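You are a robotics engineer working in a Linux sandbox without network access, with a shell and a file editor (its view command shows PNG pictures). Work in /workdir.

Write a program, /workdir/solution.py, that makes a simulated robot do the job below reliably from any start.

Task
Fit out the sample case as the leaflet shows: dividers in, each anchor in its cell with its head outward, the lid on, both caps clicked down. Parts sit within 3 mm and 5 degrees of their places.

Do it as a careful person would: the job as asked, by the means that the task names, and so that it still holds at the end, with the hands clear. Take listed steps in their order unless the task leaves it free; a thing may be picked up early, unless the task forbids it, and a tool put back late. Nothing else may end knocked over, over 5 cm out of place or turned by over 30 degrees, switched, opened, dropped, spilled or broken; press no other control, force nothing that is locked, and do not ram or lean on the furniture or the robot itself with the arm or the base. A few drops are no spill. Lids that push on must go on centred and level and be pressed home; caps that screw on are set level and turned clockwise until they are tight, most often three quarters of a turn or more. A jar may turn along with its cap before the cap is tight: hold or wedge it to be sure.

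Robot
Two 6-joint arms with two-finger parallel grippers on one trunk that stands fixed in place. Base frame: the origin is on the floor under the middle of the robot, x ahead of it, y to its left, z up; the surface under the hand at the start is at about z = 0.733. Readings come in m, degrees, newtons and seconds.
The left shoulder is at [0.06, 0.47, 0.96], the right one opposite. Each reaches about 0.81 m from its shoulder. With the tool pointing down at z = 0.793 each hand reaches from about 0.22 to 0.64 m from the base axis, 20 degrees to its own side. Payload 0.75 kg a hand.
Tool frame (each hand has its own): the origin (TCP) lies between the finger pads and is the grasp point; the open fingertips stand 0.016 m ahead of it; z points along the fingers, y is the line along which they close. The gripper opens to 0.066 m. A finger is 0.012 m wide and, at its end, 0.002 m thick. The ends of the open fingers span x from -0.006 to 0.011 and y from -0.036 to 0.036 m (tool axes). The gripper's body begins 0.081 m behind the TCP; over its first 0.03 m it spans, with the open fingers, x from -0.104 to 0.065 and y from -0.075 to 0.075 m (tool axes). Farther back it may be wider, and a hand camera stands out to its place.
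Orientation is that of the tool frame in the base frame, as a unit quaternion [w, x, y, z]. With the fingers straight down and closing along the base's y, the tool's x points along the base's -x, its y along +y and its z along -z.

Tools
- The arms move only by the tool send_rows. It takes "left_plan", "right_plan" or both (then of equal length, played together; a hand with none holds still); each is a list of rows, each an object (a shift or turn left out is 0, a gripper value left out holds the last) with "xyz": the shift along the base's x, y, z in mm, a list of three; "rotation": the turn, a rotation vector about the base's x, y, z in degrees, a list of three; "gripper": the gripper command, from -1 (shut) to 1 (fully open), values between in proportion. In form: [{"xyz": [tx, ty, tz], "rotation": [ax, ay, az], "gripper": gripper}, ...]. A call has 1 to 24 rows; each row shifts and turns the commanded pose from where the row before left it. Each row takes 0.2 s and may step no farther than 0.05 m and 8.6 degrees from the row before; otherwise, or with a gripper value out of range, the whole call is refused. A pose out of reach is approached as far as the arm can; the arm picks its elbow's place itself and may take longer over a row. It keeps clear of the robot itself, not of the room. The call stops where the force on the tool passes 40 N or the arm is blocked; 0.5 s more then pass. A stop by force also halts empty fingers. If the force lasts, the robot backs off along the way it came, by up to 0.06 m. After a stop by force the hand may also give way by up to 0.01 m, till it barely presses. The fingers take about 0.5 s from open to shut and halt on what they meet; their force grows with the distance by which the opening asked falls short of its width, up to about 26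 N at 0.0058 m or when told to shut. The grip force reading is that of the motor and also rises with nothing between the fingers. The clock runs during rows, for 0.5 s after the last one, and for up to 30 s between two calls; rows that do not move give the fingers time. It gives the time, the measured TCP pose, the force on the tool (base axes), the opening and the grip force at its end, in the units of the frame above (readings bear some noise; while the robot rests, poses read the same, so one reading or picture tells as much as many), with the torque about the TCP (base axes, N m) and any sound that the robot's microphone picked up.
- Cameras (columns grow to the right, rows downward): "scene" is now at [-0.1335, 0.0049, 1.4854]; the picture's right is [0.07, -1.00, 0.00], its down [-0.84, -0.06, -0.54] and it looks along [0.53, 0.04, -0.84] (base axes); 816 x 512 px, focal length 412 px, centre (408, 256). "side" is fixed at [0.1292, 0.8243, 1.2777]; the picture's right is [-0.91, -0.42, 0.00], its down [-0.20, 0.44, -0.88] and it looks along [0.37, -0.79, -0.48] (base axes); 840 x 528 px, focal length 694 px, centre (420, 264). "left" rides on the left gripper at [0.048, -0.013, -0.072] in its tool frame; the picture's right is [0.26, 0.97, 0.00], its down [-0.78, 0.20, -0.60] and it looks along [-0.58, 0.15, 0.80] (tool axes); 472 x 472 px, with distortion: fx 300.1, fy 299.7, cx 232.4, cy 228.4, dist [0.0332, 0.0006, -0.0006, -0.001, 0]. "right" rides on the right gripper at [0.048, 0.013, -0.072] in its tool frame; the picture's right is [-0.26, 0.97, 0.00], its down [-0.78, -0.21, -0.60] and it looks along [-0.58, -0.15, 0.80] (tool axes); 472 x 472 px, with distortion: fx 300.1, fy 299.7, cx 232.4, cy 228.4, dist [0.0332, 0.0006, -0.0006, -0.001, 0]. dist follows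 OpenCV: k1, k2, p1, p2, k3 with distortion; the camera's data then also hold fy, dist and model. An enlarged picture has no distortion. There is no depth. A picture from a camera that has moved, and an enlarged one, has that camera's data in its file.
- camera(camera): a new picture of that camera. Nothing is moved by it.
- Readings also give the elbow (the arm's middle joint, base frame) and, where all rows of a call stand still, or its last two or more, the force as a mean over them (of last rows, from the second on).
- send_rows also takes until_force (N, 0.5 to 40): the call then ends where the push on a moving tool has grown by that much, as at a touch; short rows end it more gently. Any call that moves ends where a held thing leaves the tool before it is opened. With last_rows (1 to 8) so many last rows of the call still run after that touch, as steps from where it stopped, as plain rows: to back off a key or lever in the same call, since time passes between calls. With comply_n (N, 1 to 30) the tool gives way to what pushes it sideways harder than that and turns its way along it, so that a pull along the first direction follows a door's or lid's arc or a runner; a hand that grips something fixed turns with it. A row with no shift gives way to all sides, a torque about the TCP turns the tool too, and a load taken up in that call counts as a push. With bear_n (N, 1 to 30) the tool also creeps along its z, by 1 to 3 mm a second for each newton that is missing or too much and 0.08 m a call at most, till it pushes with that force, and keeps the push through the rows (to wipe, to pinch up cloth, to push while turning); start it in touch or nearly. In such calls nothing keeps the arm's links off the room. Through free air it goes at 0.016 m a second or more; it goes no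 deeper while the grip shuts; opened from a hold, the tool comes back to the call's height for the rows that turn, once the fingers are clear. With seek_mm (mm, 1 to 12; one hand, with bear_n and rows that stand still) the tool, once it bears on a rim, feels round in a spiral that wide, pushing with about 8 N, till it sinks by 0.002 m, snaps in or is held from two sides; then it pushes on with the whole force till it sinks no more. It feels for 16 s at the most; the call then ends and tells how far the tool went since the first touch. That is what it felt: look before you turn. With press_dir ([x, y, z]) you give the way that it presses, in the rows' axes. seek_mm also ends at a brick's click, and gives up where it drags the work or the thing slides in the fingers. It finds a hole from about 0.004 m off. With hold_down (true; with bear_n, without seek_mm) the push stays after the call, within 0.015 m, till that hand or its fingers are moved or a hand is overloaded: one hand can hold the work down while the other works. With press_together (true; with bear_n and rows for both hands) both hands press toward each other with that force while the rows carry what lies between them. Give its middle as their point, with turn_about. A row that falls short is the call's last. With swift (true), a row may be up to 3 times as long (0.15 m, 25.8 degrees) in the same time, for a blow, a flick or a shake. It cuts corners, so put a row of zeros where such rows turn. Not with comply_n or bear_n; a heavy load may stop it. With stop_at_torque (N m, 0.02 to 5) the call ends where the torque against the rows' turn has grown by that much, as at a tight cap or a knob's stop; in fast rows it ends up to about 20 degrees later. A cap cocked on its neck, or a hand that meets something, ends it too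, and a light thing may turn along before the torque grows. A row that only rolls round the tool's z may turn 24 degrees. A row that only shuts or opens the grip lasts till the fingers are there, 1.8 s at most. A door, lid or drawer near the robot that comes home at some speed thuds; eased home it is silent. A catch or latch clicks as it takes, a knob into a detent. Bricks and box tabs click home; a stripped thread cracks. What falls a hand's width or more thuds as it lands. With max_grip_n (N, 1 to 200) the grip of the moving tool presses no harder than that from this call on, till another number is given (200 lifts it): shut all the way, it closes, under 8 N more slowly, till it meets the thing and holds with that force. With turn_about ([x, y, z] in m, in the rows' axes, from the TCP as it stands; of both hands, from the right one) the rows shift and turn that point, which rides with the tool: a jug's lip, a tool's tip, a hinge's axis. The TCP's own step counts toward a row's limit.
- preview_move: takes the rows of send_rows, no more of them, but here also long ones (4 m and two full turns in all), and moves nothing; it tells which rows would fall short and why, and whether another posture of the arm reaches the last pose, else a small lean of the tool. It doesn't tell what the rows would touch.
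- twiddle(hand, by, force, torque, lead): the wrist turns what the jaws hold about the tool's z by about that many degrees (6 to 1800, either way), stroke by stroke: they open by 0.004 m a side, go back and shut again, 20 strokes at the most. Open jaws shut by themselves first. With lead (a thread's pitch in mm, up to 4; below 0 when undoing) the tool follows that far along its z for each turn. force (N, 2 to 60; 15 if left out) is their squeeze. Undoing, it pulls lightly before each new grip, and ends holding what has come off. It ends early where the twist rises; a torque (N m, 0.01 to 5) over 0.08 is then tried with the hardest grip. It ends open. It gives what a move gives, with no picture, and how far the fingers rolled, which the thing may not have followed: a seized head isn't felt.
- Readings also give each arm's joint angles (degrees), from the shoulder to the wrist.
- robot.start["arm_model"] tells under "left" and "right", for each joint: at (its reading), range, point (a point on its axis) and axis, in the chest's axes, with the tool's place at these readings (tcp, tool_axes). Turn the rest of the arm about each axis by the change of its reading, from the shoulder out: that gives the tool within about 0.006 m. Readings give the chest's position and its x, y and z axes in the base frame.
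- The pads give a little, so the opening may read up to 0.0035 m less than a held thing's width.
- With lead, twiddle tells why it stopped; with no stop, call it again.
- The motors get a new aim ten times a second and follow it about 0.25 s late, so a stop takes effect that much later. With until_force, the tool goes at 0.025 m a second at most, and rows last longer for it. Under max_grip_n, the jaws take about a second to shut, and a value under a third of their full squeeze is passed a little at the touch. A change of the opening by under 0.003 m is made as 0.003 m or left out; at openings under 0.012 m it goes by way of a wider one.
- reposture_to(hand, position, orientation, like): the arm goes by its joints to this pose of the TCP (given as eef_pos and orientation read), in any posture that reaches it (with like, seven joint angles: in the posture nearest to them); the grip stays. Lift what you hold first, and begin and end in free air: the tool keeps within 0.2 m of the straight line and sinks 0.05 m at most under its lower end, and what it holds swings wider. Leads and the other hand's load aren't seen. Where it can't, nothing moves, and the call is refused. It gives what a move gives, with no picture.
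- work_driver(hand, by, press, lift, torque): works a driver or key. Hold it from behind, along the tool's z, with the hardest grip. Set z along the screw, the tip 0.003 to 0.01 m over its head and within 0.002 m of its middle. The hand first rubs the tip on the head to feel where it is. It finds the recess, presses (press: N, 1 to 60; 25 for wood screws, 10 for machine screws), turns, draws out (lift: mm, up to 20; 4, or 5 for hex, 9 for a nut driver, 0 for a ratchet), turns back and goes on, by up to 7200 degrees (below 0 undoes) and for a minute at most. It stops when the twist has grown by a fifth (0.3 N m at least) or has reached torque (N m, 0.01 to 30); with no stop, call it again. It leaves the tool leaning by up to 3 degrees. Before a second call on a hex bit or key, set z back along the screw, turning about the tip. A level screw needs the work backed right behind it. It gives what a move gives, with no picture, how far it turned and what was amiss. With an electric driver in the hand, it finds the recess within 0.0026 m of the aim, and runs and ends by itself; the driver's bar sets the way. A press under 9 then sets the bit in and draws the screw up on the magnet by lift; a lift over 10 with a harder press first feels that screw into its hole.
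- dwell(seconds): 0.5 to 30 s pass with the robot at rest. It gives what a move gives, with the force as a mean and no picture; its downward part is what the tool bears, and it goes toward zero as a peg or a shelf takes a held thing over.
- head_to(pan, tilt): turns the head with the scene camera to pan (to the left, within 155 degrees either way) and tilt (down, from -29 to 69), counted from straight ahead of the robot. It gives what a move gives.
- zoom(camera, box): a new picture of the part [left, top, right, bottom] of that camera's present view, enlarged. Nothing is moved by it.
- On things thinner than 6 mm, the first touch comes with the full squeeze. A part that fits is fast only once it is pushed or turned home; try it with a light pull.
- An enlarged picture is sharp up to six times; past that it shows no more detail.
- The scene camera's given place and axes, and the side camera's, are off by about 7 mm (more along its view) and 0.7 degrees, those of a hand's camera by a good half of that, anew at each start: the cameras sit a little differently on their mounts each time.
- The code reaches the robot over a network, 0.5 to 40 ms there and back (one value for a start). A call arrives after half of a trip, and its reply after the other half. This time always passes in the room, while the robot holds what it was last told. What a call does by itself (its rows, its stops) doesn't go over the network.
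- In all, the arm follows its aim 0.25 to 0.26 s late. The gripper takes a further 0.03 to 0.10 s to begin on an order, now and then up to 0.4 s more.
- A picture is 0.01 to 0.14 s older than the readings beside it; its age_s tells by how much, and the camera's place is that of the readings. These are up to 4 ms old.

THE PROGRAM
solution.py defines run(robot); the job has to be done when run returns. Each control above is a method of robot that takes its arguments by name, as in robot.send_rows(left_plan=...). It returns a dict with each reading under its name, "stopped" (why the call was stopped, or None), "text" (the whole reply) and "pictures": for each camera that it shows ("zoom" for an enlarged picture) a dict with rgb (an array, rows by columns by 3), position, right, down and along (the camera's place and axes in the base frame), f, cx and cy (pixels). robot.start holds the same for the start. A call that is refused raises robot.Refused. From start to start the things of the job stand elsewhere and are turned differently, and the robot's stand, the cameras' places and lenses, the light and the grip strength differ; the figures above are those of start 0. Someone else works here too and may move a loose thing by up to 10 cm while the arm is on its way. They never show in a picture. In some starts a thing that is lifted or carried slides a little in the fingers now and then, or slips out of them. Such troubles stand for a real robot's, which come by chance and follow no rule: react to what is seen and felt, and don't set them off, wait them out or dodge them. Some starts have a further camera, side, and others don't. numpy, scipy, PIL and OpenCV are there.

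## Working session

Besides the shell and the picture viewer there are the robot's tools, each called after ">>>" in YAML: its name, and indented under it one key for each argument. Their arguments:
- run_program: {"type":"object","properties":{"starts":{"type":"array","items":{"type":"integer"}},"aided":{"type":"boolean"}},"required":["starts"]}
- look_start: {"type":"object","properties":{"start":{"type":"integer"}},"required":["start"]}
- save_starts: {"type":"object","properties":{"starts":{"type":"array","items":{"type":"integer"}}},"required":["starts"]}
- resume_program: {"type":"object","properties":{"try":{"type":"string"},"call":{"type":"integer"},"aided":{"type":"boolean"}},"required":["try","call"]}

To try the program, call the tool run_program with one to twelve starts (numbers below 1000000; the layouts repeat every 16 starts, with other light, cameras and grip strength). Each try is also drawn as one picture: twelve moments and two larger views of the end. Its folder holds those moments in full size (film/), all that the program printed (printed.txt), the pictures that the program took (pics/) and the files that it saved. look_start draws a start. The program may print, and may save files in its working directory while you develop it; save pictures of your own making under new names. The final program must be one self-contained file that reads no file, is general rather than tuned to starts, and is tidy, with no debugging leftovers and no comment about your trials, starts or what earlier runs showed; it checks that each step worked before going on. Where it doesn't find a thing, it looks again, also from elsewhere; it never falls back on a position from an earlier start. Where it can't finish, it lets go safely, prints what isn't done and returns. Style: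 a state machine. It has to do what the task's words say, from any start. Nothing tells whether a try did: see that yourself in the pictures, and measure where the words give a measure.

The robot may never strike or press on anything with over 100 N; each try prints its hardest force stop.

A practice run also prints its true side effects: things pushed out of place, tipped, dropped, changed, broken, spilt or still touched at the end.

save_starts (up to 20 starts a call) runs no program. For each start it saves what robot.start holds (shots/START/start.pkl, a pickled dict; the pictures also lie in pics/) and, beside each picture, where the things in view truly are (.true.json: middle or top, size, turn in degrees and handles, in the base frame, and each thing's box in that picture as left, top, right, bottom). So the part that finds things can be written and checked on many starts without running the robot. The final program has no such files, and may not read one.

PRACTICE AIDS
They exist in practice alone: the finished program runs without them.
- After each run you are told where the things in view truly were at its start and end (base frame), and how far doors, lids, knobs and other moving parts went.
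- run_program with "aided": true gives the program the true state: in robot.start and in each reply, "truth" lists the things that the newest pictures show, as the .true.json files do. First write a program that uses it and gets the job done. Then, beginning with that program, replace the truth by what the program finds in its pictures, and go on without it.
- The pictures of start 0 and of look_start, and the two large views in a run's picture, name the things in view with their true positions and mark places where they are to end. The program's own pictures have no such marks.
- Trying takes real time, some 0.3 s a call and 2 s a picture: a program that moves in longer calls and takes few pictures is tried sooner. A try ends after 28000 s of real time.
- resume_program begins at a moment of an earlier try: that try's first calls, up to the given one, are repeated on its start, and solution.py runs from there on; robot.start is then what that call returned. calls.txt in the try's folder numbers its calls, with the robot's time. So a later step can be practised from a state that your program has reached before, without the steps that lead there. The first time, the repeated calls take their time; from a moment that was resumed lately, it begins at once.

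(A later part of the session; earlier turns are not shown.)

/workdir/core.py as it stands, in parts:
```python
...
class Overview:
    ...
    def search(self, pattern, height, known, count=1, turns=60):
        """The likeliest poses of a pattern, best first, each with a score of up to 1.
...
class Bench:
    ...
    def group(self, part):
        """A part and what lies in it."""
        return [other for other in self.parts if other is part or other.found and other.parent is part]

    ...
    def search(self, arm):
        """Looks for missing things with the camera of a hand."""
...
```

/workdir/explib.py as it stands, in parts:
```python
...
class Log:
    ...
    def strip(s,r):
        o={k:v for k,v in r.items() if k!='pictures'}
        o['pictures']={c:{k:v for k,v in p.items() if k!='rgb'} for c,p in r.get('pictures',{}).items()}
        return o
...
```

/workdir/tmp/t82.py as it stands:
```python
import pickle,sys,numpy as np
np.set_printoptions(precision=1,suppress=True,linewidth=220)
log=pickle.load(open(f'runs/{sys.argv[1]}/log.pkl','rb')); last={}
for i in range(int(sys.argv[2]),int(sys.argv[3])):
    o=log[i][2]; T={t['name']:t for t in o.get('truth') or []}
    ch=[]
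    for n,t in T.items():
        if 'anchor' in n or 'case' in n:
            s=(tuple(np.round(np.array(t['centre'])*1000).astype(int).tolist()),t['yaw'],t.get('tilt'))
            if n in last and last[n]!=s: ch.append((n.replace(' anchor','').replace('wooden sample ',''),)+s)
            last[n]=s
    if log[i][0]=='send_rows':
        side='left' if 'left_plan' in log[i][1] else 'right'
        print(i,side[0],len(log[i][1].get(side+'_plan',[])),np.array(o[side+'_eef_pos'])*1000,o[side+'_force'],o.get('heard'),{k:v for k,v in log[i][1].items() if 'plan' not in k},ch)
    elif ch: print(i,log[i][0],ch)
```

```bash
cd /workdir && cat > tmp/t91.py <<'EOF'
import glob,re,sys,numpy as np
np.set_printoptions(precision=1,suppress=True,linewidth=200)
rows={'cap':[], 'lid':[]}
for f in sorted(glob.glob('runs/0[4-9]*_start*/printed.txt')):
    part=None; lastgo=None
    for l in open(f):
        m=re.search(r' SEAT (.*?) (left|right) ',l)
        if m: part=m.group(1).split()[-1]
        m=re.search(r'go \[.*\] miss \[(.*)\]',l)
        if m: lastgo=np.array([float(x) for x in m.group(1).split()])
        m=re.search(r'sink \(([^)]*)\) \[(.*)\]',l)
        if m and part in rows:
            hs=[float(x) for x in m.group(1).split(',') if x.strip()]
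            v=np.array([float(x) for x in m.group(2).split()])
            if len(hs)==2: rows[part].append((f[5:18],l.split()[0],hs[-1],lastgo,v))
for p,R in rows.items():
    print(p,len(R))
    z=np.array([r[3][2] for r in R]); print(' zmiss pct',np.percentile(z,[5,50,90,95,99]))
    lat=np.array([np.hypot(*r[4][:2]) for r in R]); print(' lateral',np.percentile(lat,[50,75,90,95,99]))
    for r in R:
        if max(r[4][2],r[4][5])-r[2]>1.6 or r[3][2]>1.5: print('  ',r[0],r[1],round(r[2],1),r[3],r[4])
EOF
./py tmp/t91.py; cat tmp/common.py
```

```text
cap 158
 zmiss pct [-0.7  0.5  2.8  3.5  4.2]
 lateral [0.5 0.7 0.9 1.1 1.6]
   041_start138/ 1219 5.2 [ 0.5  0.6  2.7  0.3  0.1 -0.1] [0.5 0.9 8.1 0.4 0.9 8.1]
   041_start139/ 1106 5.2 [ 0.4  0.1  2.8  0.  -0.2 -0. ] [0.2 0.2 8.3 0.2 0.1 8.3]
   041_start140/ 1181 5.2 [ 0.4  1.   2.9  0.3 -0.1 -0.2] [0.5 1.1 8.1 0.4 1.  8.1]
   041_start146/ 1211 5.2 [ 0.8  1.   3.4  0.3 -0.3 -0. ] [0.8 1.  8.6 0.7 1.  8.6]
   047_start136/ 1020 5.2 [-0.  -0.9  4.1 -0.4  0.2  0.4] [-0.4 -0.8  9.2 -0.4 -0.7  9.2]
   047_start136/ 1032 5.2 [ 0.3 -0.   2.  -0.1  0.   0.1] [0.4 0.5 7.1 0.4 0.4 7.1]
   047_start136/ 1113 5.2 [ 0.2 -0.4  1.6 -0.  -0.2  0.2] [ 0.1 -0.5  6.9  0.2 -0.5  6.9]
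   047_start149/ 1099 5.2 [-0.   0.4  3.1  0.2 -0.1  0.1] [0.1 0.5 8.2 0.  0.3 8.2]
   047_start150/ 1086 5.2 [ 0.   0.4  1.2 -0.  -0.   0.2] [ 0.   0.3  7.1 -0.1  0.4  7.1]
   047_start151/ 1207 5.2 [ 1.2 -0.2  3.5 -0.3 -0.3 -0.2] [ 1.3 -0.7  8.5  1.2 -0.7  8.5]
   047_start155/ 1130 5.2 [ 0.6 -0.2  2.4 -0.3 -0.4 -0. ] [ 0.1 -1.6  8.   0.3 -0.5  8. ]
   053_start165/ 1111 5.2 [ 0.5 -0.9  3.9 -0.3  0.1  0.2] [ 0.5 -0.8  8.6  0.5 -0.8  8.6]
   057_start171/ 985 5.2 [-0.   0.   2.1  0.1  0.2  0.2] [0.  0.1 7.1 0.1 0.1 7.1]
   057_start172/ 1065 5.2 [0.3 0.7 3.5 0.  0.1 0.2] [0.5 0.4 8.5 0.4 0.5 8.5]
   057_start178/ 1231 5.2 [ 0.5  0.7  3.3  0.1 -0.2 -0.1] [0.3 0.7 8.3 0.4 0.6 8.3]
   058_start181/ 1008 5.2 [ 0.8 -0.1  2.9 -0.1 -0.1 -0. ] [ 0.4 -0.5  8.2  0.4 -0.5  8.2]
   058_start184/ 1030 5.2 [ 0.5  0.2  3.1 -0.1  0.1  0. ] [0.7 0.5 7.4 0.6 0.5 7.4]
   058_start187/ 1015 5.2 [-0.1 -0.7  1.7  0.1 -0.3  0. ] [0.5 0.2 6.4 0.4 0.1 6.4]
   058_start187/ 1034 5.2 [-0.1 -1.5  4.4 -0.5 -0.   0.1] [-0.2 -1.5  9.7 -0.2 -1.5  9.7]
   058_start187/ 1046 5.2 [ 1.2 -1.2  4.8 -0.4 -0.   0.2] [ 1.  -1.3  9.9  1.  -1.3  9.9]
   058_start187/ 1058 5.2 [-0.3  0.2  3.1  0.1  0.2  0. ] [-0.7  0.1  8.4 -0.7  0.1  8.4]
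   058_start187/ 1070 5.2 [ 0.2  0.4  2.7 -0.3 -0.1  0.1] [0.2 0.3 7.9 0.2 0.4 7.9]
   058_start187/ 1082 5.2 [ 0.4 -1.   3.8 -0.3 -0.3 -0.1] [ 0.3 -1.   9.2  0.2 -0.9  9.2]
   058_start187/ 1099 5.2 [ 0.  -0.1  1.7  0.1  0.  -0.2] [-0.3 -0.1  6.8 -0.3 -0.1  6.8]
   059_start199/ 1159 4.2 [ 0.5 -0.   3.9  0.3 -0.  -0.2] [0.5 0.2 8.2 0.5 0.2 8.2]
   059_start205/ 1020 4.2 [ 0.9  0.3  3.8  0.4 -0.1 -0.1] [0.8 0.3 7.8 0.8 0.3 7.8]
   065_start203/ 1122 4.2 [ 1.6  0.   0.4 -0.1 -0.1  0.2] [0.7 0.2 6.1 0.6 0.2 6.1]
   065_start222/ 1169 4.2 [-0.3 -0.2  2.5  0.2  0.1 -0.3] [-0.1 -0.   6.5 -0.1 -0.   6.5]
   065_start5011 1130 4.2 [ 0.8  0.2  1.7  0.1  0.2 -0.2] [ 0.8 -0.3  4.9  1.  -0.6  4.9]
lid 86
 zmiss pct [-0.8  0.8  2.6  4.2  5. ]
 lateral [0.7 0.9 1.1 1.1 1.2]
   041_start139/ 1054 8.7 [ 0.2 -0.5  1.3  0.1  0.1 -0.2] [ 0.5 -0.4  8.8  0.5 -0.4 11. ]
   041_start147/ 1045 8.7 [ 0.5 -0.   1.9  0.1  0.1  0.1] [ 0.7  0.1  9.9  0.2  0.1 10.5]
   047_start140/ 1057 8.7 [-0.1 -0.2  1.6  0.4 -0.1 -0.2] [ 0.  -0.   9.4  0.5 -0.  11. ]
   047_start155/ 1000 8.7 [-0.3  0.2  2.2  0.2 -0.1  0.1] [-0.2 -0.  10.5 -0.8 -0.  11. ]
   053_start148/ 979 8.7 [ 0.2  0.1  1.9  0.1 -0.1  0.1] [ 0.2  0.  10.5  0.7  0.1 10.4]
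   053_start162/ 1160 8.7 [ 0.1 -0.   1.8  0.2  0.   0.1] [ 0.5 -0.3 10.6 -0.1 -0.3 10.9]
   053_start168/ 1103 8.7 [ 0.5 -0.   2.5  0.4 -0.2  0. ] [ 0.6  0.4 10.7  0.7  0.4 11.7]
   057_start171/ 933 8.7 [-0.2  0.2  1.1  0.3 -0.1 -0.3] [-0.5  0.3  9.1  0.5  0.3 10.6]
   057_start175/ 1383 8.7 [ 0.3  0.4  2.6  0.  -0.   0.2] [ 0.1  0.5 12.6  0.5 -0.3 10.3]
   058_start183/ 1158 8.7 [-0.6 -0.6  2.   0.1 -0.1  0.2] [-0.3 -0.6 10.6 -0.6 -0.6 10.8]
   058_start189/ 1041 8.7 [-0.2 -0.1  1.8  0.  -0.1  0.2] [ 0.6 -0.1  9.9 -0.4 -0.2 10.8]
   058_start192/ 1181 8.7 [ 0.1  0.2  2.2  0.1 -0.2 -0.1] [-0.2  0.3 10.7  0.7  0.3 11.5]
   059_start193/ 1017 8.1 [ 1.1  0.9  4.3  0.4 -0.3 -0.2] [ 0.5  1.  11.4  1.5  1.  13.3]
   059_start193/ 1032 8.1 [ 0.8  1.   5.1  0.3 -0.3  0.1] [ 0.4  1.1 12.8  1.   1.1 12.7]
   059_start193/ 1054 8.1 [ 0.3  0.9  3.6  0.3 -0.2 -0.4] [-0.3  1.1 10.3  1.   1.  12.8]
   059_start202/ 956 8.1 [ 0.3 -0.6  1.5  0.3 -0.1 -0.1] [-0.1 -0.7  9.   0.5 -0.6  9.9]
   059_start205/ 912 8.1 [ 0.4 -0.8  1.9  0.3 -0.1 -0.2] [-0.3 -0.4  9.5  0.8 -0.4 10.6]
   065_start197/ 1015 8.1 [-0.5  0.7  4.4  0.4 -0.  -0.1] [-0.3  1.  11.3 -0.4  1.  13.2]
   065_start197/ 1027 8.1 [-0.3  0.4  3.9  0.5 -0.3 -0.1] [-0.3  0.4 11.   0.4  0.4 13. ]
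   065_start197/ 1041 8.1 [ 0.3  0.2  3.5  0.5 -0.3 -0.2] [ 0.1  0.7 10.1  1.   0.7 13.1]
   065_start200/ 886 8.1 [-0.3 -0.6  1.5  0.3 -0.2 -0. ] [-0.  -0.4  9.2  0.1 -0.4 10.2]
   065_start200/ 909 8.1 [ 0.2  0.9  5.   0.4 -0.2  0.3] [ 0.3  1.  12.  -0.2  1.  14. ]
   065_start200/ 921 8.1 [-0.4  0.4  4.4  0.6 -0.1 -0. ] [-0.6  0.8 10.6 -0.1  0.8 13.4]
   065_start200/ 933 8.1 [ 0.2  0.6  2.6  0.2 -0.3 -0. ] [ 0.4  0.7  9.9  0.6  0.7 11.1]
   065_start218/ 1080 8.1 [-0.6  0.9  2.1  0.4  0.1  0. ] [-0.   1.  10.   0.1  1.  10.4]

def _look(s,f,arm,part=None):
    say('look',arm.side[0],part.name if part else '',*['%.2f'%v for v in [f.share(p,c) for p in (None,part) for c in (arm.camera,s.camera,s.arms[arm is s.arms[0]].camera)]],'dh',(difference(arm.hand.pose,s._h)/U).round(1),*(('grip',(difference(arm.grip.pose,PINCH)/U).round(1)) if arm.held else ())); overlay(f,'')
hook(Bench,'look',after=_look,before=lambda s,arm,part=None:setattr(s,'_h',arm.hand.pose))
if "QUIET" not in globals(): hook(Arm,"go",after=lambda s,r,*g,**k:say('  go',g[-1][:3,3].round(0),'miss',(difference(s.hand.pose,g[-1])/U).round(1)))
hook(Arm,'set_gap',after=lambda s,r,g:say('  gap',round(g,1),'->',round(s.gap,1),s.drive.reading('finger_force')))
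if "QUIET" not in globals(): hook(Arm,"press",after=lambda s,r,g:say('  pressed',g,r,s.hand.pose[:3,3],[(np.array(l[2][s.side+'_eef_pos'])*1000).round(1).tolist() for l in RB.log[-3:]],RB.log[-3][2][s.side+'_force']))
hook(Worker,'sink',after=lambda s,r,p,*h:say('  sink',h,s.miss(p).round(1).ravel()))
def true_of(part):
    if not RB.truth: return
    C=tpose(RB.truth['wooden sample case']); C[2,3]=RB.truth['wooden sample case']['foot_top_z'][0]*1000
    T=RB.whites if 'long' in part.name else [RB.truth.get({'cross divider':'red cross divider'}.get(part.name,part.name))]
    if T[0] is None: return
    me=apply(inverse(B.case.world()),part.middle()); L=min((inverse(C)@tpose(t) for t in T),key=lambda L:norm(L[:3,3]-me))
    return min(((L[:3,3]-apply(s,(part.shape.low+part.shape.high)/2)).round(1) for s in part.seats),key=norm)
def seen_of(p): return min((p.miss(s) for s in p.seats),key=norm).round(1).ravel() if p.parent is B.case and p.found else None
hook(Worker,'seat',after=lambda s,r,p:say('SEATED',p.part.name,seen_of(p.part),'true',true_of(p.part),'roll %.0f'%(roll_of(p.part.world())/DEG)),before=lambda s,p:say('SEAT',p.part.name,p.arm.side,(np.arcsin(p.part.hand_at(p.grasp)[2,:2])/DEG).round(),'roll %.0f'%(roll_of(p.part.world())/DEG)))
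hook(Worker,'set_aside',before=lambda s,p:say('ASIDE',p.part.name,p.arm.side,p.part.middle().round(),(np.arcsin(p.part.hand_at(p.grasp)[2,:2])/DEG).round(),p.target[:3,3].round(),'roll %.0f'%(roll_of(p.part.world())/DEG)),after=lambda s,r,p:say('LAID',p.part.name,(difference(inverse(p.target)@p.part.world(),np.eye(4))/U).round(1)))
hook(Worker,'slide_case',before=lambda s,p:say('SLIDE',p.arm.side,p.grasp.pose[:3,3].round(),len(p.target),[(*t[:2,3].round().tolist(),round(yaw_of(t)/DEG)) for t in (p.target[0],p.target[-1])]))
for _n in ('roll_to_centre','push_outward'): hook(Worker,_n,before=lambda s,p:setattr(s,'_o',(p.part.off_centre().round(1),true_of(p.part))),after=lambda s,r,p:say('ROLLED',p.part.name,p.arm.side,p.grasp.gap,*s._o,'->',Anchor.off_centre(p.part).round(1),true_of(p.part)))
hook(Worker,'click_down',after=lambda s,r,p:say('CLICKED',p.part.name,p.arm.side,r,seen_of(p.part)))
hook(Bench,'survey',before=lambda s:snap(s,'survey'),after=lambda s,r:say('SURVEY missing',[p.name for p in s.parts if not p.known()],'case',s.case.pose[:2,3].round(),round(yaw_of(s.case.pose)/DEG),s.label_seen,RB.truth.get('wooden sample case',{}).get('yaw')))
def _insp(s,r,**k):
    A=[a for a in s.anchors if a.seated()]
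    if A: say('INSPECT x',np.array([a.off_centre()[0] for a in A]).round(1),'y',np.array([a.off_centre()[1] for a in A]).round(1),'not seated',[p.name for p in s.kit if not p.seated()][:4],*[seen_of(p) for p in s.kit[-3:] if p.parent is s.case])
    if A and RB.truth: say('   TRUE x',np.array([true_of(a)[0] for a in A]),'y',np.array([true_of(a)[1] for a in A]))
hook(Bench,'inspect',before=lambda s,**k:snap(s,'inspect'),after=_insp)
hook(Bench,'search',before=lambda s,a:snap(s,'search',a.side),after=lambda s,r,a:say('SEARCH',a.side,'missing',[p.name for p in s.parts if not p.known()]))
def _init(s,r,rb):
    global B,P,W,J
    J,B,P,W=s,s.bench,s.planner,s.worker
hook(Job,'__init__',after=_init)
hook(Job,'run',after=lambda s,r:say('RESULT undone',[p.name for p in s.undone()]))
```

```bash
cd /workdir && awk '$1>=236 && $1<=300' runs/065_start212/printed.txt | cut -c1-250 | grep -v "^ *$" | head -60; echo; awk '$1>=505 && $1<=545' runs/065_start5171/printed.txt | cut -c1-330 | grep -v "^ *$" | head -50; echo;  awk '$1>=778 && $1<=795' runs/065_start5171/printed.txt | cut -c1-330 | grep -v "^ *$" | head -50
```

```text
 236  366   gap 0 -> 1.7 32.3
 237  367   go [ 389. -354.   66.] miss [ 1.   0.7  0.6  0.2 -0.2 -0.1]
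 238  369   go [ 390. -354.  148.] miss [ 0.6 -0.2  1.   0.1 -0.3 -0. ]
 241  383   go [334.  40. 148.] miss [ 0.6 -0.3  1.  -0.2 -0.3  0. ]
 244  383 look r cross divider 0.91 0.95 0.96 0.98 0.70 0.98 dh [-0.2 -0.2 -1.5 -0.3  0.1 -0.1] grip [ 0.5  0.   1.2  0.  -2.4 -0.1]
 245  387   go [333.  40.  80.] miss [ 1.4  0.   0.8 -0.1  0.1 -0.1]
 248  387 look r cross divider 0.96 0.93 0.97 1.00 0.00 0.99 dh [ 0.4 -0.2 -0.2 -0.   0.   0. ] grip [ 0.1  0.   1.2  0.2 -2.4 -0.1]
 249  390   go [333.  40.  72.] miss [ 1.3 -0.3  0.6 -0.1  0.1 -0. ]
 250  391   go [333.  40.  72.] miss [ 0.8 -0.  -0.2 -0.1  0.  -0.2]
 253  391 look r cross divider 0.95 0.93 0.97 1.00 0.00 0.97 dh [ 0.   0.1 -0.1  0.  -0.   0.1] grip [ 0.   0.   0.9  0.2 -2.5 -0.1]
 254  394   go [333.  40.  63.] miss [-0.1 -0.2 -0.3  0.2 -0.2  0.2]
 257  394 look r cross divider 0.96 0.93 0.97 1.00 0.00 1.00 dh [ 0.  -0.1 -0.2  0.  -0.   0.1] grip [ 0.1  0.   0.9  0.2 -2.3 -0. ]
 257  394   sink (32.0, 25.0) [ 0.   0.4 25.2  0.  -0.3 24.1]
 258  399   go [333.  40.  37.] miss [ 0.5  2.5  2.9  0.4 -0.2 -0.2]
 261  399 look r cross divider 0.99 0.93 0.96 0.99 0.00 0.99 dh [-0.1  0.4  0.2  0.2 -0.   0.1] grip [ 0.1  0.1  0.6  0.2 -2.3 -0. ]
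 261  399   sink (-1,) [-0.5  0.4  2.9 -0.5 -0.4  2.2]
 262  402    STOPPED stopped in row 5 (right hand): the force on the tool passed its limit at 40 N (the readings are from after the stop); the commanded pose is now the measured one
 263  402   gap 16.0 -> 16.2 0.2
 264  404   go [332.  42.  65.] miss [ 3.6  6.7 15.2  1.6 -0.7 -0.1]
 265  407   go [335.  49. 116.] miss [ 3.2  6.9 15.2  1.5 -0.5 -0.2]
 267  413   go [ 290. -520.  300.] miss [ 5.6  6.3 16.3 -1.1 -1.1 -0.4]
 276  413 SURVEY missing [] case [373.  43.] 90 True 90.0
 276  413 SEAT long divider 1 right [ 0. -1.] roll -1
 277  418   go [ 296. -514.  317.] miss [ 0.7 -0.9  3.3 -0.2  0.  -0.4]
 279  428   go [ 416. -341.   72.] miss [-1.1  0.6  2.3 -0.   0.6 -0.2]
 281  428 look r long divider 1 0.99 0.97 0.00 0.98 0.97 0.00 dh [-0.2  0.   0.9  0.   0.  -0.1]
 282  431   go [ 416. -341.   40.] miss [-0.9  0.2  1.9  0.   0.4 -0. ]
 283  432   go [ 416. -341.   40.] miss [-1.   0.2  0.7  0.   0.4 -0. ]
 284  434   go [ 416. -341.   40.] miss [-1.5 -1.1 -0.8 -0.1  0.1  0.1]
 285  435   go [ 416. -341.   40.] miss [0.9 0.4 1.1 0.  0.1 0.1]
 287  435 look r long divider 1 0.96 0.96 0.00 0.98 0.97 0.00 dh [-0.2 -0.1  0.2 -0.1  0.  -0.1]
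 288  437   go [ 416. -341.   40.] miss [-0.   0.1  0.2  0.1  0.  -0.1]
 290  437 look r long divider 1 0.96 0.96 0.00 0.99 0.97 0.00 dh [ 0.1  0.4 -0.2  0.  -0.1  0. ]
 291  438   gap 0 -> 1.7 33.1
 292  440   go [ 416. -341.   65.] miss [ 2.  -0.1  2.2  0.  -0.5 -0.3]
 293  442   go [ 418. -341.  150.] miss [ 0.4 -0.5  2.3 -0.  -0.3 -0.2]
 294  446   go [319.  18. 150.] miss [0.7 0.3 0.6 0.1 0.1 0. ]
 297  446 look r long divider 1 0.97 0.95 0.98 0.98 0.98 1.00 dh [ 0.6 -0.3 -0.4 -0.1 -0.   0. ] grip [-0.2 -0.2  0.3  0.6  0.1  0.2]
 298  450   go [319.  18.  79.] miss [1.5 0.8 1.3 0.  0.2 0.1]

 505  651 look l gold dome anchor 0.73 0.82 0.00 0.92 0.11 0.00 dh [-3.6  1.2 -0.4 -0.   0.   0.1]
 506  653   go [656. 311.  46.] miss [ 0.9  0.1  1.8 -0.2 -0.1  0.1]
 508  653 look l gold dome anchor 0.73 0.82 0.00 0.91 0.11 0.00 dh [-1.   2.4 -1.   0.1 -0.1  0.3]
 509  655   go [656. 311.  46.] miss [ 3.8  0.9  9.7 -0.1 -1.   0.2]
 510  657   go [656. 311.  46.] miss [-0.2 -0.1  4.3  0.  -0.2  0. ]
 512  657 look l gold dome anchor 0.74 0.84 0.00 0.91 0.24 0.00 dh [-0.1  0.   0.1 -0.  -0.   0. ]
 513  660   go [656. 311.  22.] miss [ 9.7 -2.6 28.3 -0.6 -3.   0.1]
 514  661    STOPPED stopped in row 2 (left hand): the force on the tool passed its limit at 40 N (the readings are from after the stop); the commanded pose is now the measured one
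 515  663   go [663. 308.  97.] miss [ 2.4  0.5  5.1 -0.1 -0.7  0.1]
 517  672   go [290. 520. 300.] miss [ 3.1 -0.6 11.  -0.1  0.5  0.2]
 526  672 INSPECT x [-0.8  0.2] y [3.5 0.6] not seated ['gold dome anchor', 'gold stud anchor', 'gold countersunk anchor', 'silver eye anchor']
 526  672    TRUE x [-0.3 -0.6] y [3. 0.]
 526  672 SURVEY missing [] case [352.  30.] -91 True -91.0
 526  672 SEAT gold dome anchor left [-4.  0.] roll 0
 527  679   go [296. 518. 312.] miss [ 0.5  0.7 -3.5 -0.2  1.4 -0.2]
 528  684   go [652. 301.  55.] miss [ 2.7 -2.7  5.8 -0.4 -1.1 -0.2]
 530  684 look l gold dome anchor 0.68 0.94 0.00 0.78 0.99 0.00 dh [-0.8  1.7 -0.4  0.1 -0.1  0.3]
 531  686   go [653. 305.  47.] miss [-1.  -0.9 -0.7  0.3  0.  -0.3]
 533  686 look l gold dome anchor 0.65 0.95 0.00 0.72 1.00 0.00 dh [ 0.3  0.1 -0.1 -0.   0.  -0.1]
 534  688    STOPPED stopped in row 6 (left hand): the force on the tool passed its limit at 40 N (the readings are from after the stop); the commanded pose is now the measured one
 535  690   go [653. 304.  81.] miss [ 5.7 -1.6 11.4 -0.2 -1.3  0.2]
 536  695   go [290. 520. 300.] miss [ 6.4 -2.6 17.8  0.6 -2.3 -0.2]
 545  695 INSPECT x [-0.8  0.2] y [3.5 0.5] not seated ['gold dome anchor', 'gold stud anchor', 'gold countersunk anchor', 'silver eye anchor']
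 545  695    TRUE x [-0.3 -0.6] y [3. 0.]
 545  695 SURVEY missing [] case [352.  30.] -91 True -91.0
 545  695 SEAT gold dome anchor left [11. 30.] roll 0

 778 1015 look l silver hook anchor 0.93 0.90 0.92 0.87 0.49 0.85 dh [ 0.4  0.2  0.2  0.   0.  -0. ] grip [ 0.8  0.2 -0.7  0.  -0.5  0.2]
 781 1015 look l silver hook anchor 0.93 0.90 0.92 0.86 0.49 0.86 dh [-0.  0. -0. -0. -0.  0.] grip [ 0.8  0.2 -0.7 -0.  -0.5  0.2]
 782 1026   go [389.  -7.  39.] miss [-0.2 -0.4 -0.1 -0.1  0.1 -0.3]
 785 1026 look l silver hook anchor 0.91 0.94 0.92 0.92 0.90 0.90 dh [ 0.1  0.2  0.  -0.  -0.   0. ] grip [ 0.9  0.2 -0.7  0.3 -0.4  0.1]
 786 1030    STOPPED stopped in row 2 (left hand): the force on the tool passed its limit at 40 N (the readings are from after the stop); the commanded pose is now the measured one
 787 1033   go [388.  -5.  73.] miss [ 4.  -6.1 13.3 -1.6 -1.2  0.2]
 789 1043   go [290. 520. 300.] miss [ 5.2 -5.9 14.6  1.4  2.3 -0.2]
```

```bash
cd /workdir && ls runs/065_start5171 | head -8; ls runs/065_start5171/film; ls runs/065_start5171/o05[0-3]*; ./py tmp/t82.py 065_start5171 500 540 | cut -c1-200; ./py tmp/t82.py 065_start5171 780 790 | cut -c1-300
```

```text
calls.txt
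film
film.png
log.pkl
o0044.jpg
o0048.jpg
o0052.jpg
o0068.jpg
00_0s.png
01_46s.png
02_102s.png
03_159s.png
04_258s.png
05_359s.png
06_560s.png
07_769s.png
08_949s.png
09_1110s.png
10_1367s.png
11_1591s.png
runs/065_start5171/o0500.jpg
runs/065_start5171/o0505.jpg
runs/065_start5171/o0508.jpg
runs/065_start5171/o0512.jpg
runs/065_start5171/o0530.jpg
runs/065_start5171/o0533.jpg
501 l 4 [377.9  57.2 809.1] [-0.1, -0.2, -6.0] None {} []
502 l 24 [600.6 269.4 810.8] [-17.5, 5.7, 1.6] None {} []
503 l 13 [645.9 311.3 786. ] [-4.9, 1.2, 3.3] None {} []
506 l 5 [651.  307.  778.3] [-23.2, 5.6, 2.3] None {} []
509 l 4 [654.7 304.9 787.4] [-31.5, 9.3, 4.6] None {} []
510 l 5 [650.7 303.8 781.8] [-24.1, 5.9, 4.8] None {} []
513 l 8 [660.6 301.4 782.4] [-22.5, 5.5, 13.0] None {} []
514 l 9 [663.2 299.9 793.8] [0.3, -0.2, 3.8] None {} []
515 l 8 [660.7 301.7 834.1] [25.5, -6.2, -1.4] None {} []
516 l 24 [392.1 460.3 986. ] [8.9, -1.5, 1.0] None {} []
517 l 14 [ 286.2  524.5 1040.6] [8.5, 0.0, 2.5] None {} []
527 l 4 [ 289.7  524.2 1038.2] [-6.0, 0.3, -4.9] None {} []
528 l 22 [649.5 296.4 791.8] [-4.4, 1.6, 2.2] None {} []
531 l 6 [648.1 301.2 777.3] [-22.3, 5.4, 2.4] None {} []
534 l 7 [651.7 300.1 777.7] [-19.7, 6.0, 0.7] None {} []
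535 l 8 [654.4 299.3 824.4] [19.1, -4.9, -3.5] None {} []
536 l 20 [ 289.7  520.9 1047.2] [7.0, -0.6, 2.8] None {} []
782 l 9 [376.8 -19.4 772.6] [2.4, -3.0, 2.7] None {} [('silver hook', (381, -24, 758), 178.0, 85)]
786 l 2 [375.9 -17.9 771.3] [-0.2, -0.2, -0.1] None {} [('gold countersunk', (274, 89, 744), 132.0, 87), ('gold stud', (310, 88, 745), 88.0, 86), ('gold eye', (421, 85, 746), 158.0, 85), ('silver hook', (381, -24, 745), 179.0, 85), ('silver eye', (416, -25, 746), -96.0, 85)]
787 l 8 [379.6 -23.7 820.3] [-0.5, -0.2, -6.4] None {} [('gold stud', (310, 88, 745), 87.0, 86), ('silver eye', (416, -25, 746), -95.0, 85)]
788 l 24 [331.  257.2 948.4] [7.2, -5.8, 0.5] None {} []
789 l 22 [ 284.7  519.4 1043.2] [-4.8, -2.6, -5.1] None {} []
```

View /workdir/runs/065_start5171/film.png

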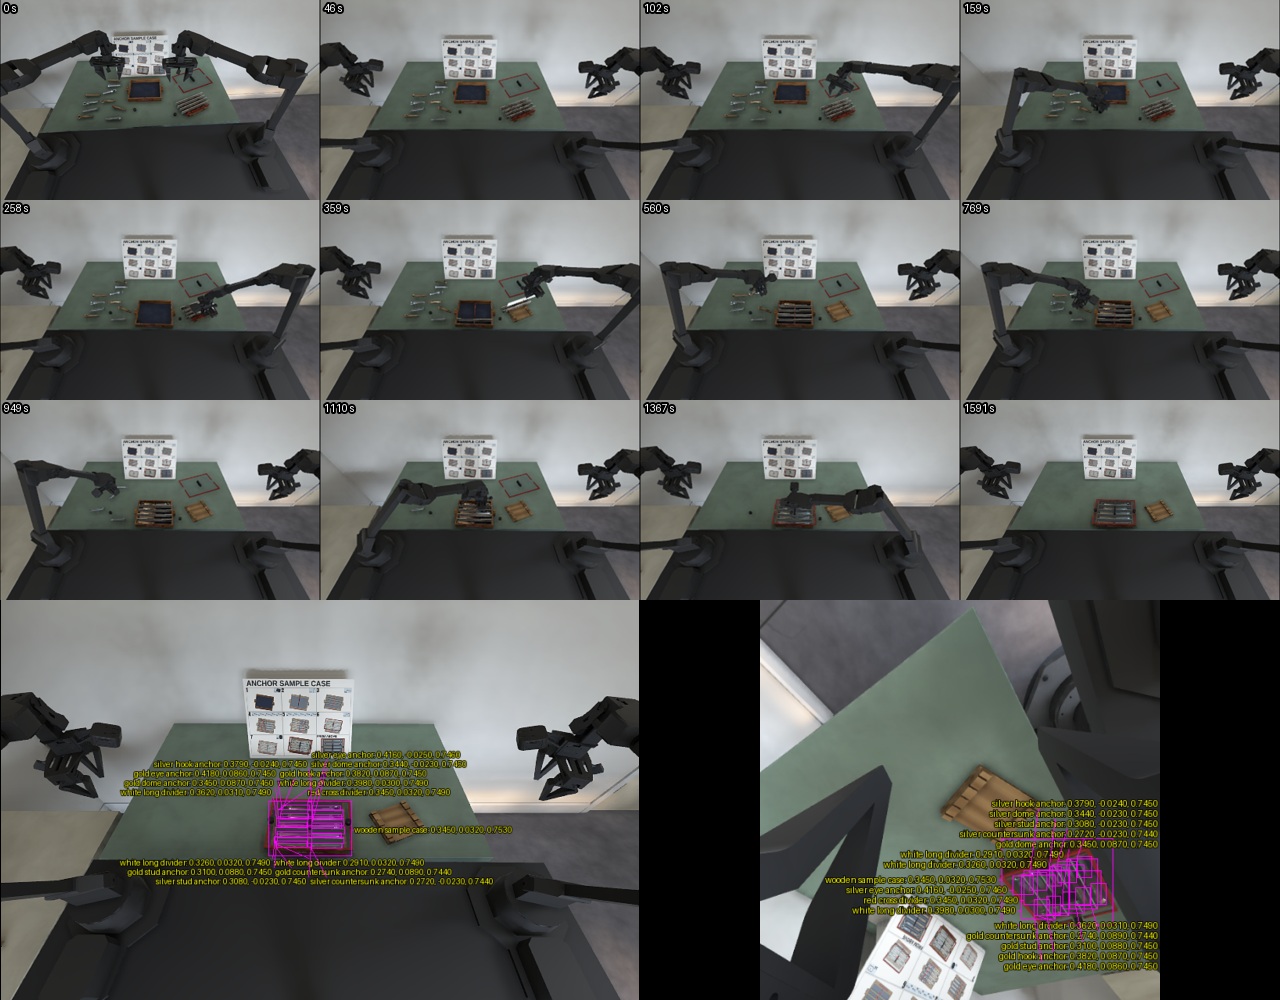

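```bash
cd /workdir && sed -n 1,95p src/50_chain.py
```

```text
# ----------------------------------------------------------------------------------------- kinematics

JOINTS = [0, 1, 3, 4, 5, 6]
JOINT_MARGINS = np.array([10, 2, 10, 10, 10, 10])  # degrees to keep from the ends of their ranges
MAX_JOINT_ANGLE = 172 * DEG
WRIST_BEHIND = 200.0


def downward(yaw, lean=0.0):
    """The hand's axes, fingers down and camera toward yaw. A positive lean takes the wrist away from that side."""
    return turn(z=yaw) @ turn(x=np.pi) @ turn(y=lean)


def wrist_of(pose):
    return pose[:3, 3] - WRIST_BEHIND * pose[:3, 2]


class Chain:
    """The six joints of an arm, in the base frame."""

    def __init__(self, start, side):
        model = start["arm_model"][side]
        chest = pose_of(np.array(start["chest position"]) * 1000, np.array(start["chest axes"]).T)
        self.at = np.array(model["at"])[JOINTS] * DEG
        self.limits = np.array(model["range"])[JOINTS] * DEG
        self.points = apply(chest, np.array(model["point"])[JOINTS] * 1000)
        self.axes = np.array([unit(chest[:3, :3] @ model["axis"][j]) for j in JOINTS])
        axes = Rotation.from_matrix(chest[:3, :3] @ np.array(model["tool_axes"]).T).as_matrix()
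        self.tool = pose_of(apply(chest, np.array(model["tcp"]) * 1000), axes)

    @property
    def shoulder(self):
        return self.points[1]

    def adjusted(self, errors):
        """The chain in the table's frame, given the errors of its joints' zeros, its base and its tool."""
        base, other = moved(np.eye(4), errors[6:12]) @ shift(z=-USUAL_TABLE_HEIGHT), copy.copy(self)
        other.at = self.at - errors[:6]
        other.points, other.axes = apply(base, self.points), self.axes @ base[:3, :3].T
        other.tool = base @ self.tool @ shift(*errors[12:])
        return other

    def forward(self, joints):
        """The tool's pose, and its shift and turn per radian of each joint."""
        pose, points, axes = np.eye(4), [], []
        for point, axis, angle in zip(self.points, self.axes, joints - self.at):
            points.append(apply(pose, point))
            axes.append(pose[:3, :3] @ axis)
            swing = rotation(axis * angle)
            pose = pose @ pose_of(point - swing @ point, swing)
        pose = pose @ self.tool
        return pose, np.hstack([np.cross(axes, pose[:3, 3] - points), axes]).T

    def stretch(self, pose):
        """How far the wrist is from the shoulder."""
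        return norm(wrist_of(pose) - self.shoulder)

    def solve(self, goal):
        """The joint angles, with the elbow up and the wrist bent down, that come nearest to a pose."""
        joints = np.array([0, 20, 90, 0, 0, 0]) * DEG
        swing = bearing(wrist_of(goal) - self.shoulder) - bearing(wrist_of(self.tool) - self.shoulder)
        joints[0] = self.at[0] + self.axes[0, 2] * wrap(swing)
        for _ in range(12):
            pose, rates = self.forward(joints)
            miss = wrist_of(goal) - wrist_of(pose)
            if norm(miss) < 1:
                break
            wrist_rates = rates[:3, :3] - WRIST_BEHIND * np.cross(rates[3:, :3].T, pose[:3, 2]).T
            joints[:3] += np.clip(np.linalg.solve(wrist_rates, miss), -0.5, 0.5)
            joints[2] = max(joints[2], 5 * DEG)
        pose, rates = self.forward(joints)
        roll, bend = rates[3:, 3], rates[3:, 4]
        wrist = np.column_stack([roll, bend, np.cross(roll, bend)])
        joints[3:] = Rotation.from_matrix(wrist.T @ goal[:3, :3] @ pose[:3, :3].T @ wrist).as_euler("XYX")
        return self.refine(goal, joints)

    def refine(self, goal, joints):
        for _ in range(2):
            pose, rates = self.forward(joints)
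            joints = joints + np.clip(np.linalg.solve(rates, difference(goal, pose)), -0.1, 0.1)
        return joints

    def strain(self, pose):
        """0 for a pose that the arm takes with ease, 1 at the bounds of what it should be asked."""
        if self.stretch(pose) > 601:
            return 1 + (self.stretch(pose) - 590) / 30
        joints = self.solve(pose)
        room = np.minimum(joints - self.limits[:, 0], self.limits[:, 1] - joints) / DEG
        return max(0.0, (self.stretch(pose) - 520) / 70, 1 + (JOINT_MARGINS - room).max() / 12,
                   (abs(joints[3]) / DEG - 65) / 20, (28 - joints[4] / DEG) / 14)


class Calibration:
    """Learns an arm's true chain from the poses in which its hand was seen."""
```

```bash
cd /workdir && cat src/85_plans.py
```

```text
# ---------------------------------------------------------------------------------------------- plans

Plan = collections.namedtuple("Plan", "arm part grasp target final")
Plan.__doc__ = "Which arm takes which part how, and its target: a seat in the case if final, else a pose on the table."

MAX_STRAIN = 1.13
LEEWAY = 6  # degrees by which a part, once it is held, may be rolled further than was allowed on taking it
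SWING = 25 * DEG  # how far a part may turn between the fingers on its way


class Planner:
    """Chooses grasps, places and ways that the arms can manage without touching anything else."""

    def __init__(self, bench):
        self.bench, self.arms = bench, bench.arms
        self.palm = palm_shape().wireframe(14)
        self.fingers = {k: finger_shape(k, BLACK).wireframe(4) for k in (-1, 1)}
        self.failures = collections.Counter()

    @contextlib.contextmanager
    def trying(self, plan):
        """Notes if a grasp meets with a setback, so that others get their turn."""
        try:
            yield
        except Setback:
            self.failures[plan.arm, plan.part, plan.grasp.pose.tobytes()] += 1
            raise

    def free_arms(self):
        return [arm for arm in self.arms if not arm.held]

    def hand_points(self, gap):
        return np.vstack([self.palm] + [points + [0, k * gap / 2, 0] for k, points in self.fingers.items()])

    def remoteness(self, points):
        """The level distances of points from the nearer shoulder."""
        return np.min([np.linalg.norm(points[..., :2] - arm.chain.shoulder[:2], axis=-1) for arm in self.arms], axis=0)

    def clearance(self, points, ignore=(), limit=20.0):
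        """How near the points come to the things on the table and to the robot's platform."""
        return min((body.shape.distance(apply(inverse(body.world()), points), limit)
                    for body in self.bench.scenery() + [self.bench.platform] if body not in ignore), default=limit)

    def effort(self, arm, pose, gap, ignore):
        """What speaks against holding the hand so: strain and lack of room."""
        strain = arm.chain.strain(pose)
        if strain > MAX_STRAIN:
            return np.inf
        points, platform = apply(pose, self.hand_points(gap)), self.bench.platform
        room = min(self.clearance(points, [*ignore, platform]), points[:len(self.palm), 2].min(),
                   platform.shape.distance(apply(arm.as_read(pose), self.palm), 20))
        return strain ** 2 + max(0, 1 - room / 8) ** 2 * 3 if room > 0 else np.inf

    def picks(self, part, grasps, count=100, ignore=()):
        """The cheapest ways to get at a part, each as its cost, the arm and the grasp."""
        for arm in self.arms:
            if arm.held is part:
                return [(0, arm, arm.plan.grasp._replace(pose=inverse(part.stance()) @ arm.hand.pose))]
        picks = []
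        for grasp, arm in itertools.product(sorted(grasps, key=lambda grasp: grasp.cost), self.free_arms()):
            if len(picks) == count and grasp.cost > picks[-1][0]:
                break
            cost = (grasp.cost + self.failures[arm, part, grasp.pose.tobytes()] / 2
                    + self.effort(arm, part.hand_at(grasp), grasp.gap, [part, *ignore]))
            if cost < np.inf:
                picks = sorted(picks + [(cost, arm, grasp)], key=first)[:count]
        return picks

    def plans(self, part, targets, final):
        """Yields the ways to take a part to targets, given as (handicap, pose), the easiest first.

        The poses are seats in the case if final, else they are counted from the table.
        """
        picks = self.picks(part, part.grasps(final), 100 if final else 16)
        options = sorted(((cost + handicap, arm, grasp, target) for cost, arm, grasp in picks
                          for handicap, target in targets), key=first)
        ready = []
        for cost, arm, grasp, target in options:
            while ready and ready[0][0] <= cost:
                yield ready.pop(0)[1]
            take = part.hand_at(grasp)
            put = part.hand_for(raised(self.bench.case.world() @ target, 24) if final else target, take, final)
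            cost += self.effort(arm, put, grasp.width if final else grasp.gap, [part])
            cost += 0.03 * norm(difference(put, take)[3:])
            if cost < np.inf and (not final or part.suits(take, LEEWAY)):
                ready = sorted(ready + [(cost, Plan(arm, part, grasp, target, final))], key=first)
        yield from (plan for _, plan in ready)

    def seats_for(self, part, case_pose):
        """The free seats for a part. Of two loose caps, each gets the pin on its side."""
        seats = self.bench.free_seats(part)
        if isinstance(part, Cap) and all(cap.found for cap in self.bench.caps):
            side = part.middle()[1] - np.mean([cap.middle()[1] for cap in self.bench.caps])
            return [max(seats, key=lambda seat: side * (case_pose @ seat)[1, 3])]
        return seats

    def seat_plan(self, part, seats=None):
        seats = seats or self.seats_for(part, self.bench.case.pose)
        targets = [(0, seat @ symmetry) for seat in seats for symmetry in part.symmetries]
        return next(self.plans(part, targets, True), None)

    def touch_plan(self, part, touches):
        """The best of the ways to put the fingertips on a part that is in its seat."""
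        for _, arm, grasp in self.picks(part, touches):
            return Plan(arm, part, grasp, next(filter(part.sits_in, part.seats)), True)
        raise Setback(f"no hand reaches the {part.name}")

    def viewpoint(self):
        """An arm that is to look into the case, and the pose of its hand for that."""
        case = self.bench.case
        for _, arm, grasp in self.picks(case, case.viewpoints(), 1):
            return arm, case.hand_at(grasp)
        raise Setback("no hand can look into the case")

    def free_places(self, part, keep_clear):
        """Poses on the table, with handicaps, in which a part is easy to take and off the patches to keep clear."""
        taken = np.float32(~self.bench.table)
        taken[:cells_of([225, 0])[0]] = 1
        for other in self.bench.found():
            if other is not part:
                paint(taken, other.corners(12 if other.shape.high[2] > 25 else 0), 1)
        for points in keep_clear:
            paint(taken, points, 1)
        room = cv2.distanceTransform(np.uint8(taken == 0), cv2.DIST_L2, 5) * GRID_STEP
        spots = np.array(list(itertools.product(range(260, 720, 10), range(-600, 601, 10))), float)
        stretch, way = self.remoteness(spots), np.linalg.norm(spots - part.middle()[:2], axis=1)
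        places, (length, width) = [], part.shape.high[:2] - [0, 10]
        footprint = box(np.linspace(-length, length, 7), np.linspace(-width, width, 7), [0])
        for yaw in np.arange(-180, 180, 30) * DEG:
            heading = turn(z=yaw_of(part.world()) + yaw)
            covered = spots[:, None] + apply(heading, footprint)[:, :2]
            free = np.minimum(room[cells_of(covered)].min(axis=1) + 10, room[cells_of(spots)])
            cost = way / 500 + np.maximum(0, 50 - free) / 15 + np.maximum(0, stretch - 490) / 60
            cost[(free < 30) | (way < 25) | (stretch > 700) | (stretch < 240)] = np.inf
            while cost.min() < np.inf:
                places.append((cost.min(), shift(*spots[cost.argmin()]) @ heading @ part.lies[0]))
                cost[np.linalg.norm(spots - spots[cost.argmin()], axis=1) < 55] = np.inf
        return places

    def aside_plan(self, part, case_poses, keep_clear=()):
        """A way to set a part down so that it can go on to one of its seats once the case is in its last pose.

        Failing that, it is a way to bring the part nearer, or to remove a neighbour that keeps the hands from it.
        """
        case, lid = self.bench.case, self.bench.lid
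        if not self.picks(part, part.grasps(False), 1):
            neighbour, hand = self.hindrance(part, len(keep_clear))
            return self.aside_plan(neighbour, case_poses, [*keep_clear, hand])
        swept = [apply(pose, patch(PIN_X + 20, CASE_Y + 20)) for pose in case_poses]
        places = self.free_places(part, [*keep_clear, *swept])
        if isinstance(part, Cap) and lid.seated() and not part.seated():
            places += [(1, lid.world() @ shift(x, y, LID_PANE) @ turn(z=yaw * DEG))
                       for x in (-40, 40) for y in (-50, 50) for yaw in range(0, 360, 30)]
        seats, fallback, dead_ends = self.seats_for(part, case_poses[-1]), None, []
        for plan in self.plans(part, places, False):
            if all(norm(difference(plan.target, other) / spread(150, 150, 30, 40, 40, 40)) > 1 for other in dead_ends):
                with part.imagined_at(plan.target), case.imagined_at(case_poses[-1]):
                    if self.seat_plan(part, seats):
                        return plan
                fallback = fallback or plan
                dead_ends += [plan.target @ symmetry for symmetry in part.symmetries]
        if not fallback:
            raise Setback(f"there is no place for the {part.name}")
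        return fallback

    def hindrance(self, part, depth):
        """The small part that lies most in the way of taking a part, and the points of the hand that would take it."""
        others = [other for other in self.bench.scenery()
                  if isinstance(other, (Anchor, Cap)) and other.parent is None and other is not part]
        picks = self.picks(part, part.grasps(False), 1, others)
        if not picks or depth > 2:
            raise Setback(f"no hand reaches the {part.name}")
        _, _, grasp = picks[0]
        hand = apply(part.world() @ grasp.pose, self.hand_points(grasp.gap))
        return min(others, key=lambda other: other.shape.distance(apply(inverse(other.world()), hand), 20)), hand

    def route(self, arm, goal):
        """Waypoints toward a goal: up, and across at the lowest height that is clear even if the load swings."""
        points, start = self.hand_points(arm.gap), arm.hand.pose
        for swing in (0, -SWING, SWING) if arm.held else ():
            points = np.vstack([points, apply(arm.grip.pose @ turn(y=swing) @ arm.held.pose, arm.held.bounds)])
        routes = []
        for height in (65, 90, 120, 160, 210):
            up, over = (arm.within_reach(raised(pose, max(0, height - apply(pose, points)[:, 2].min())))
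                        for pose in (start, goal))
            across = [*arm.level_stops(up, over), over] if arm.held else [over]
            poses = [arm.chain.forward(joints)[0] for joints in arm.path(across, 40, up)]
            routes.append((self.clearance(np.vstack([apply(pose, points) for pose in poses])), [up, *across]))
            if routes[-1][0] > 14:
                break
        return max(routes, key=first)[1]

    # Raking in what lies too far away

    def beyond_reach(self, part):
        """Whether a small part lies where no hand gets to it with a few mm to spare."""
        small = self.bench.anchors + self.bench.caps
        if part not in small or not part.found or self.remoteness(part.middle()) < 690:
            return False
        with part.imagined_at(shift(x=4) @ part.world()):
            return not self.picks(part, part.grasps(False), 1, small)

    def strokes(self, part, divider):
        """The ways, each given as poses, along which the end of a divider can sweep a part nearer, the best first."""
        strokes = []
        for heading, length, end in itertools.product(range(0, 360, 10), (50, 90), (-1, 1)):
            frame = shift(*part.middle()[:2]) @ turn(z=heading * DEG)
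            back = apply(inverse(frame), part.corners())[:, 1].min()
            way = [frame @ shift(end * (LONG_HALF - 26), back + y, 6) for y in np.linspace(-10, length, 5)]
            landing = shift(*frame[:3, 1] * length) @ part.world()
            gain = self.remoteness(part.middle()) - self.remoteness(landing[:3, 3])
            swept = np.vstack([apply(pose, divider.bounds) for pose in way] + [apply(landing, part.bounds)])
            if gain > 15 and self.clearance(swept, [part]) > 6:
                strokes.append((-gain, way))
        return [[pose @ symmetry for pose in way]
                for _, way in sorted(strokes, key=first) for symmetry in divider.symmetries]

    def rake_plan(self, part):
        """A way to borrow a long divider from its seat and the stroke with which it sweeps a part nearer, or None."""
        plans = [Plan(arm, divider, grasp, next(filter(divider.sits_in, divider.seats)), True)
                 for divider in self.bench.dividers[1:] for _, arm, grasp in self.picks(divider, divider.grasps(True))]
        for way in self.strokes(part, self.bench.dividers[1]):
            for plan in sorted(plans, key=lambda plan: plan.grasp.cost):
                if all(self.effort(plan.arm, pose @ plan.grasp.pose, 3, [part]) < 1.5 for pose in way[::2]):
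                    return plan, way
        return None

    # Moving the case

    def case_stretch(self, pose):
        """How far the arms must stretch, leaning the hands a little, to fill the case at a pose."""
        def stretch(part_middles, points, give):
            arm = min(self.arms, key=lambda arm: norm(arm.chain.shoulder - np.mean(part_middles, axis=0)))
            offsets = np.abs(apply(inverse(pose), arm.chain.shoulder) - points)[:, :2]
            return np.linalg.norm(np.maximum(offsets - give, 0), axis=1).max()

        bench = self.bench
        loose = [anchor for anchor in bench.anchors if not anchor.seated()]
        return max(stretch([anchor.middle() for anchor in loose], patch(55.5, 72), (55, 0)),
                   stretch([bench.rack.middle()], patch(0, 54), (55, 0)),
                   stretch([bench.rack.middle()], patch(0, 0), (0, 35)))

    def case_way(self):
        """The poses through which to slide the case into reach, and the small parts that lie in that way."""
        bench, start = self.bench, self.bench.case.world()
        others = [part for part in bench.found() if bench.case not in part.lineage()]
        outlines = [apply(part.world(), part.bounds[part.bounds[:, 2] == part.shape.low[2]]) for part in others]
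        points, firsts = np.vstack(outlines), np.cumsum([0] + [len(outline) for outline in outlines[:-1]])
        movable = np.array([isinstance(part, (Anchor, Cap)) and not self.beyond_reach(part) for part in others])

        def gaps(pose):
            return np.minimum.reduceat(Case.distances(apply(inverse(pose), points)), firsts)

        def cost_of(goal, margin=0):
            cells, feet = apply(goal, patch(55.5, 72)), apply(goal, patch(CASE_X - 30 - margin, CASE_Y - 35 - margin))
            if cells[:, 0].min() < 274 - margin or not bench.table[cells_of(feet)].all():
                return np.inf
            return max(self.case_stretch(goal), 545) + norm(difference(goal, start) / spread(40, 40, 40, 10, 10, 10))

        goals = [shift(x, y) @ turn(z=yaw_of(start) + yaw * DEG)
                 for x in range(345, 430, 8) for y in range(-80, 101, 10) for yaw in range(-90, 91, 10)]
        inertia = 8 if len(bench.group(bench.case)) == 1 else 20
        best, margins = (cost_of(start, 12) - inertia, [start], []), np.minimum(gaps(start) - 2, 12)
        for cost, goal in sorted(((cost_of(goal), goal) for goal in goals), key=first):
            if cost >= best[0]:
                break
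            for lag, swerve in ((1, 0), (2, 0), (0.6, 0), (1, -40), (1, 40)):
                way = [shift(y=swerve * np.sin(t * np.pi))
                       @ moved(start, difference(goal, start) * np.repeat([t, t ** lag], 3))
                       for t in np.linspace(0, 1, 11)]
                blocking = (np.min([gaps(pose) for pose in way], axis=0) < margins) | (gaps(goal) < 20)
                total = cost + 4 * blocking.sum() + abs(lag - 1) + abs(swerve) / 10
                if total < best[0] and not np.any(blocking & ~movable):
                    best = total, way, list(itertools.compress(others, blocking))
        return best[1:]

    def case_plan(self, way):
        """The hold on a wall of the case with which an arm gets farthest along a way, and that part of the way."""
        case, options = self.bench.case, []
        for arm, grasp in itertools.product(self.free_arms(), case.grasps(False)):
            count = next((i for i, pose in enumerate(way) if arm.chain.stretch(pose @ grasp.pose) > 595), len(way))
            if count > 2:
                pull = unit((inverse(way[0]) @ way[count - 1] @ grasp.pose - grasp.pose)[:3, 3])
                lever = np.cross(grasp.pose[:3, 3], pull)
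                options.append((grasp.cost + abs(lever[2]) / 80 + (len(way) - count) / 2, arm, grasp, count))
        best_cost, best = np.inf, None
        for cost, arm, grasp, count in sorted(options, key=first):
            for i in (0, count - 1, count // 2):
                if cost < best_cost:
                    with case.imagined_at(way[i]):
                        cost += self.effort(arm, way[i] @ grasp.pose, grasp.gap, [case]) / 2
            if cost < best_cost:
                best_cost, best = cost, Plan(arm, case, grasp, way[:count], False)
        if not best:
            raise Setback("no hand reaches the case")
        return best
```

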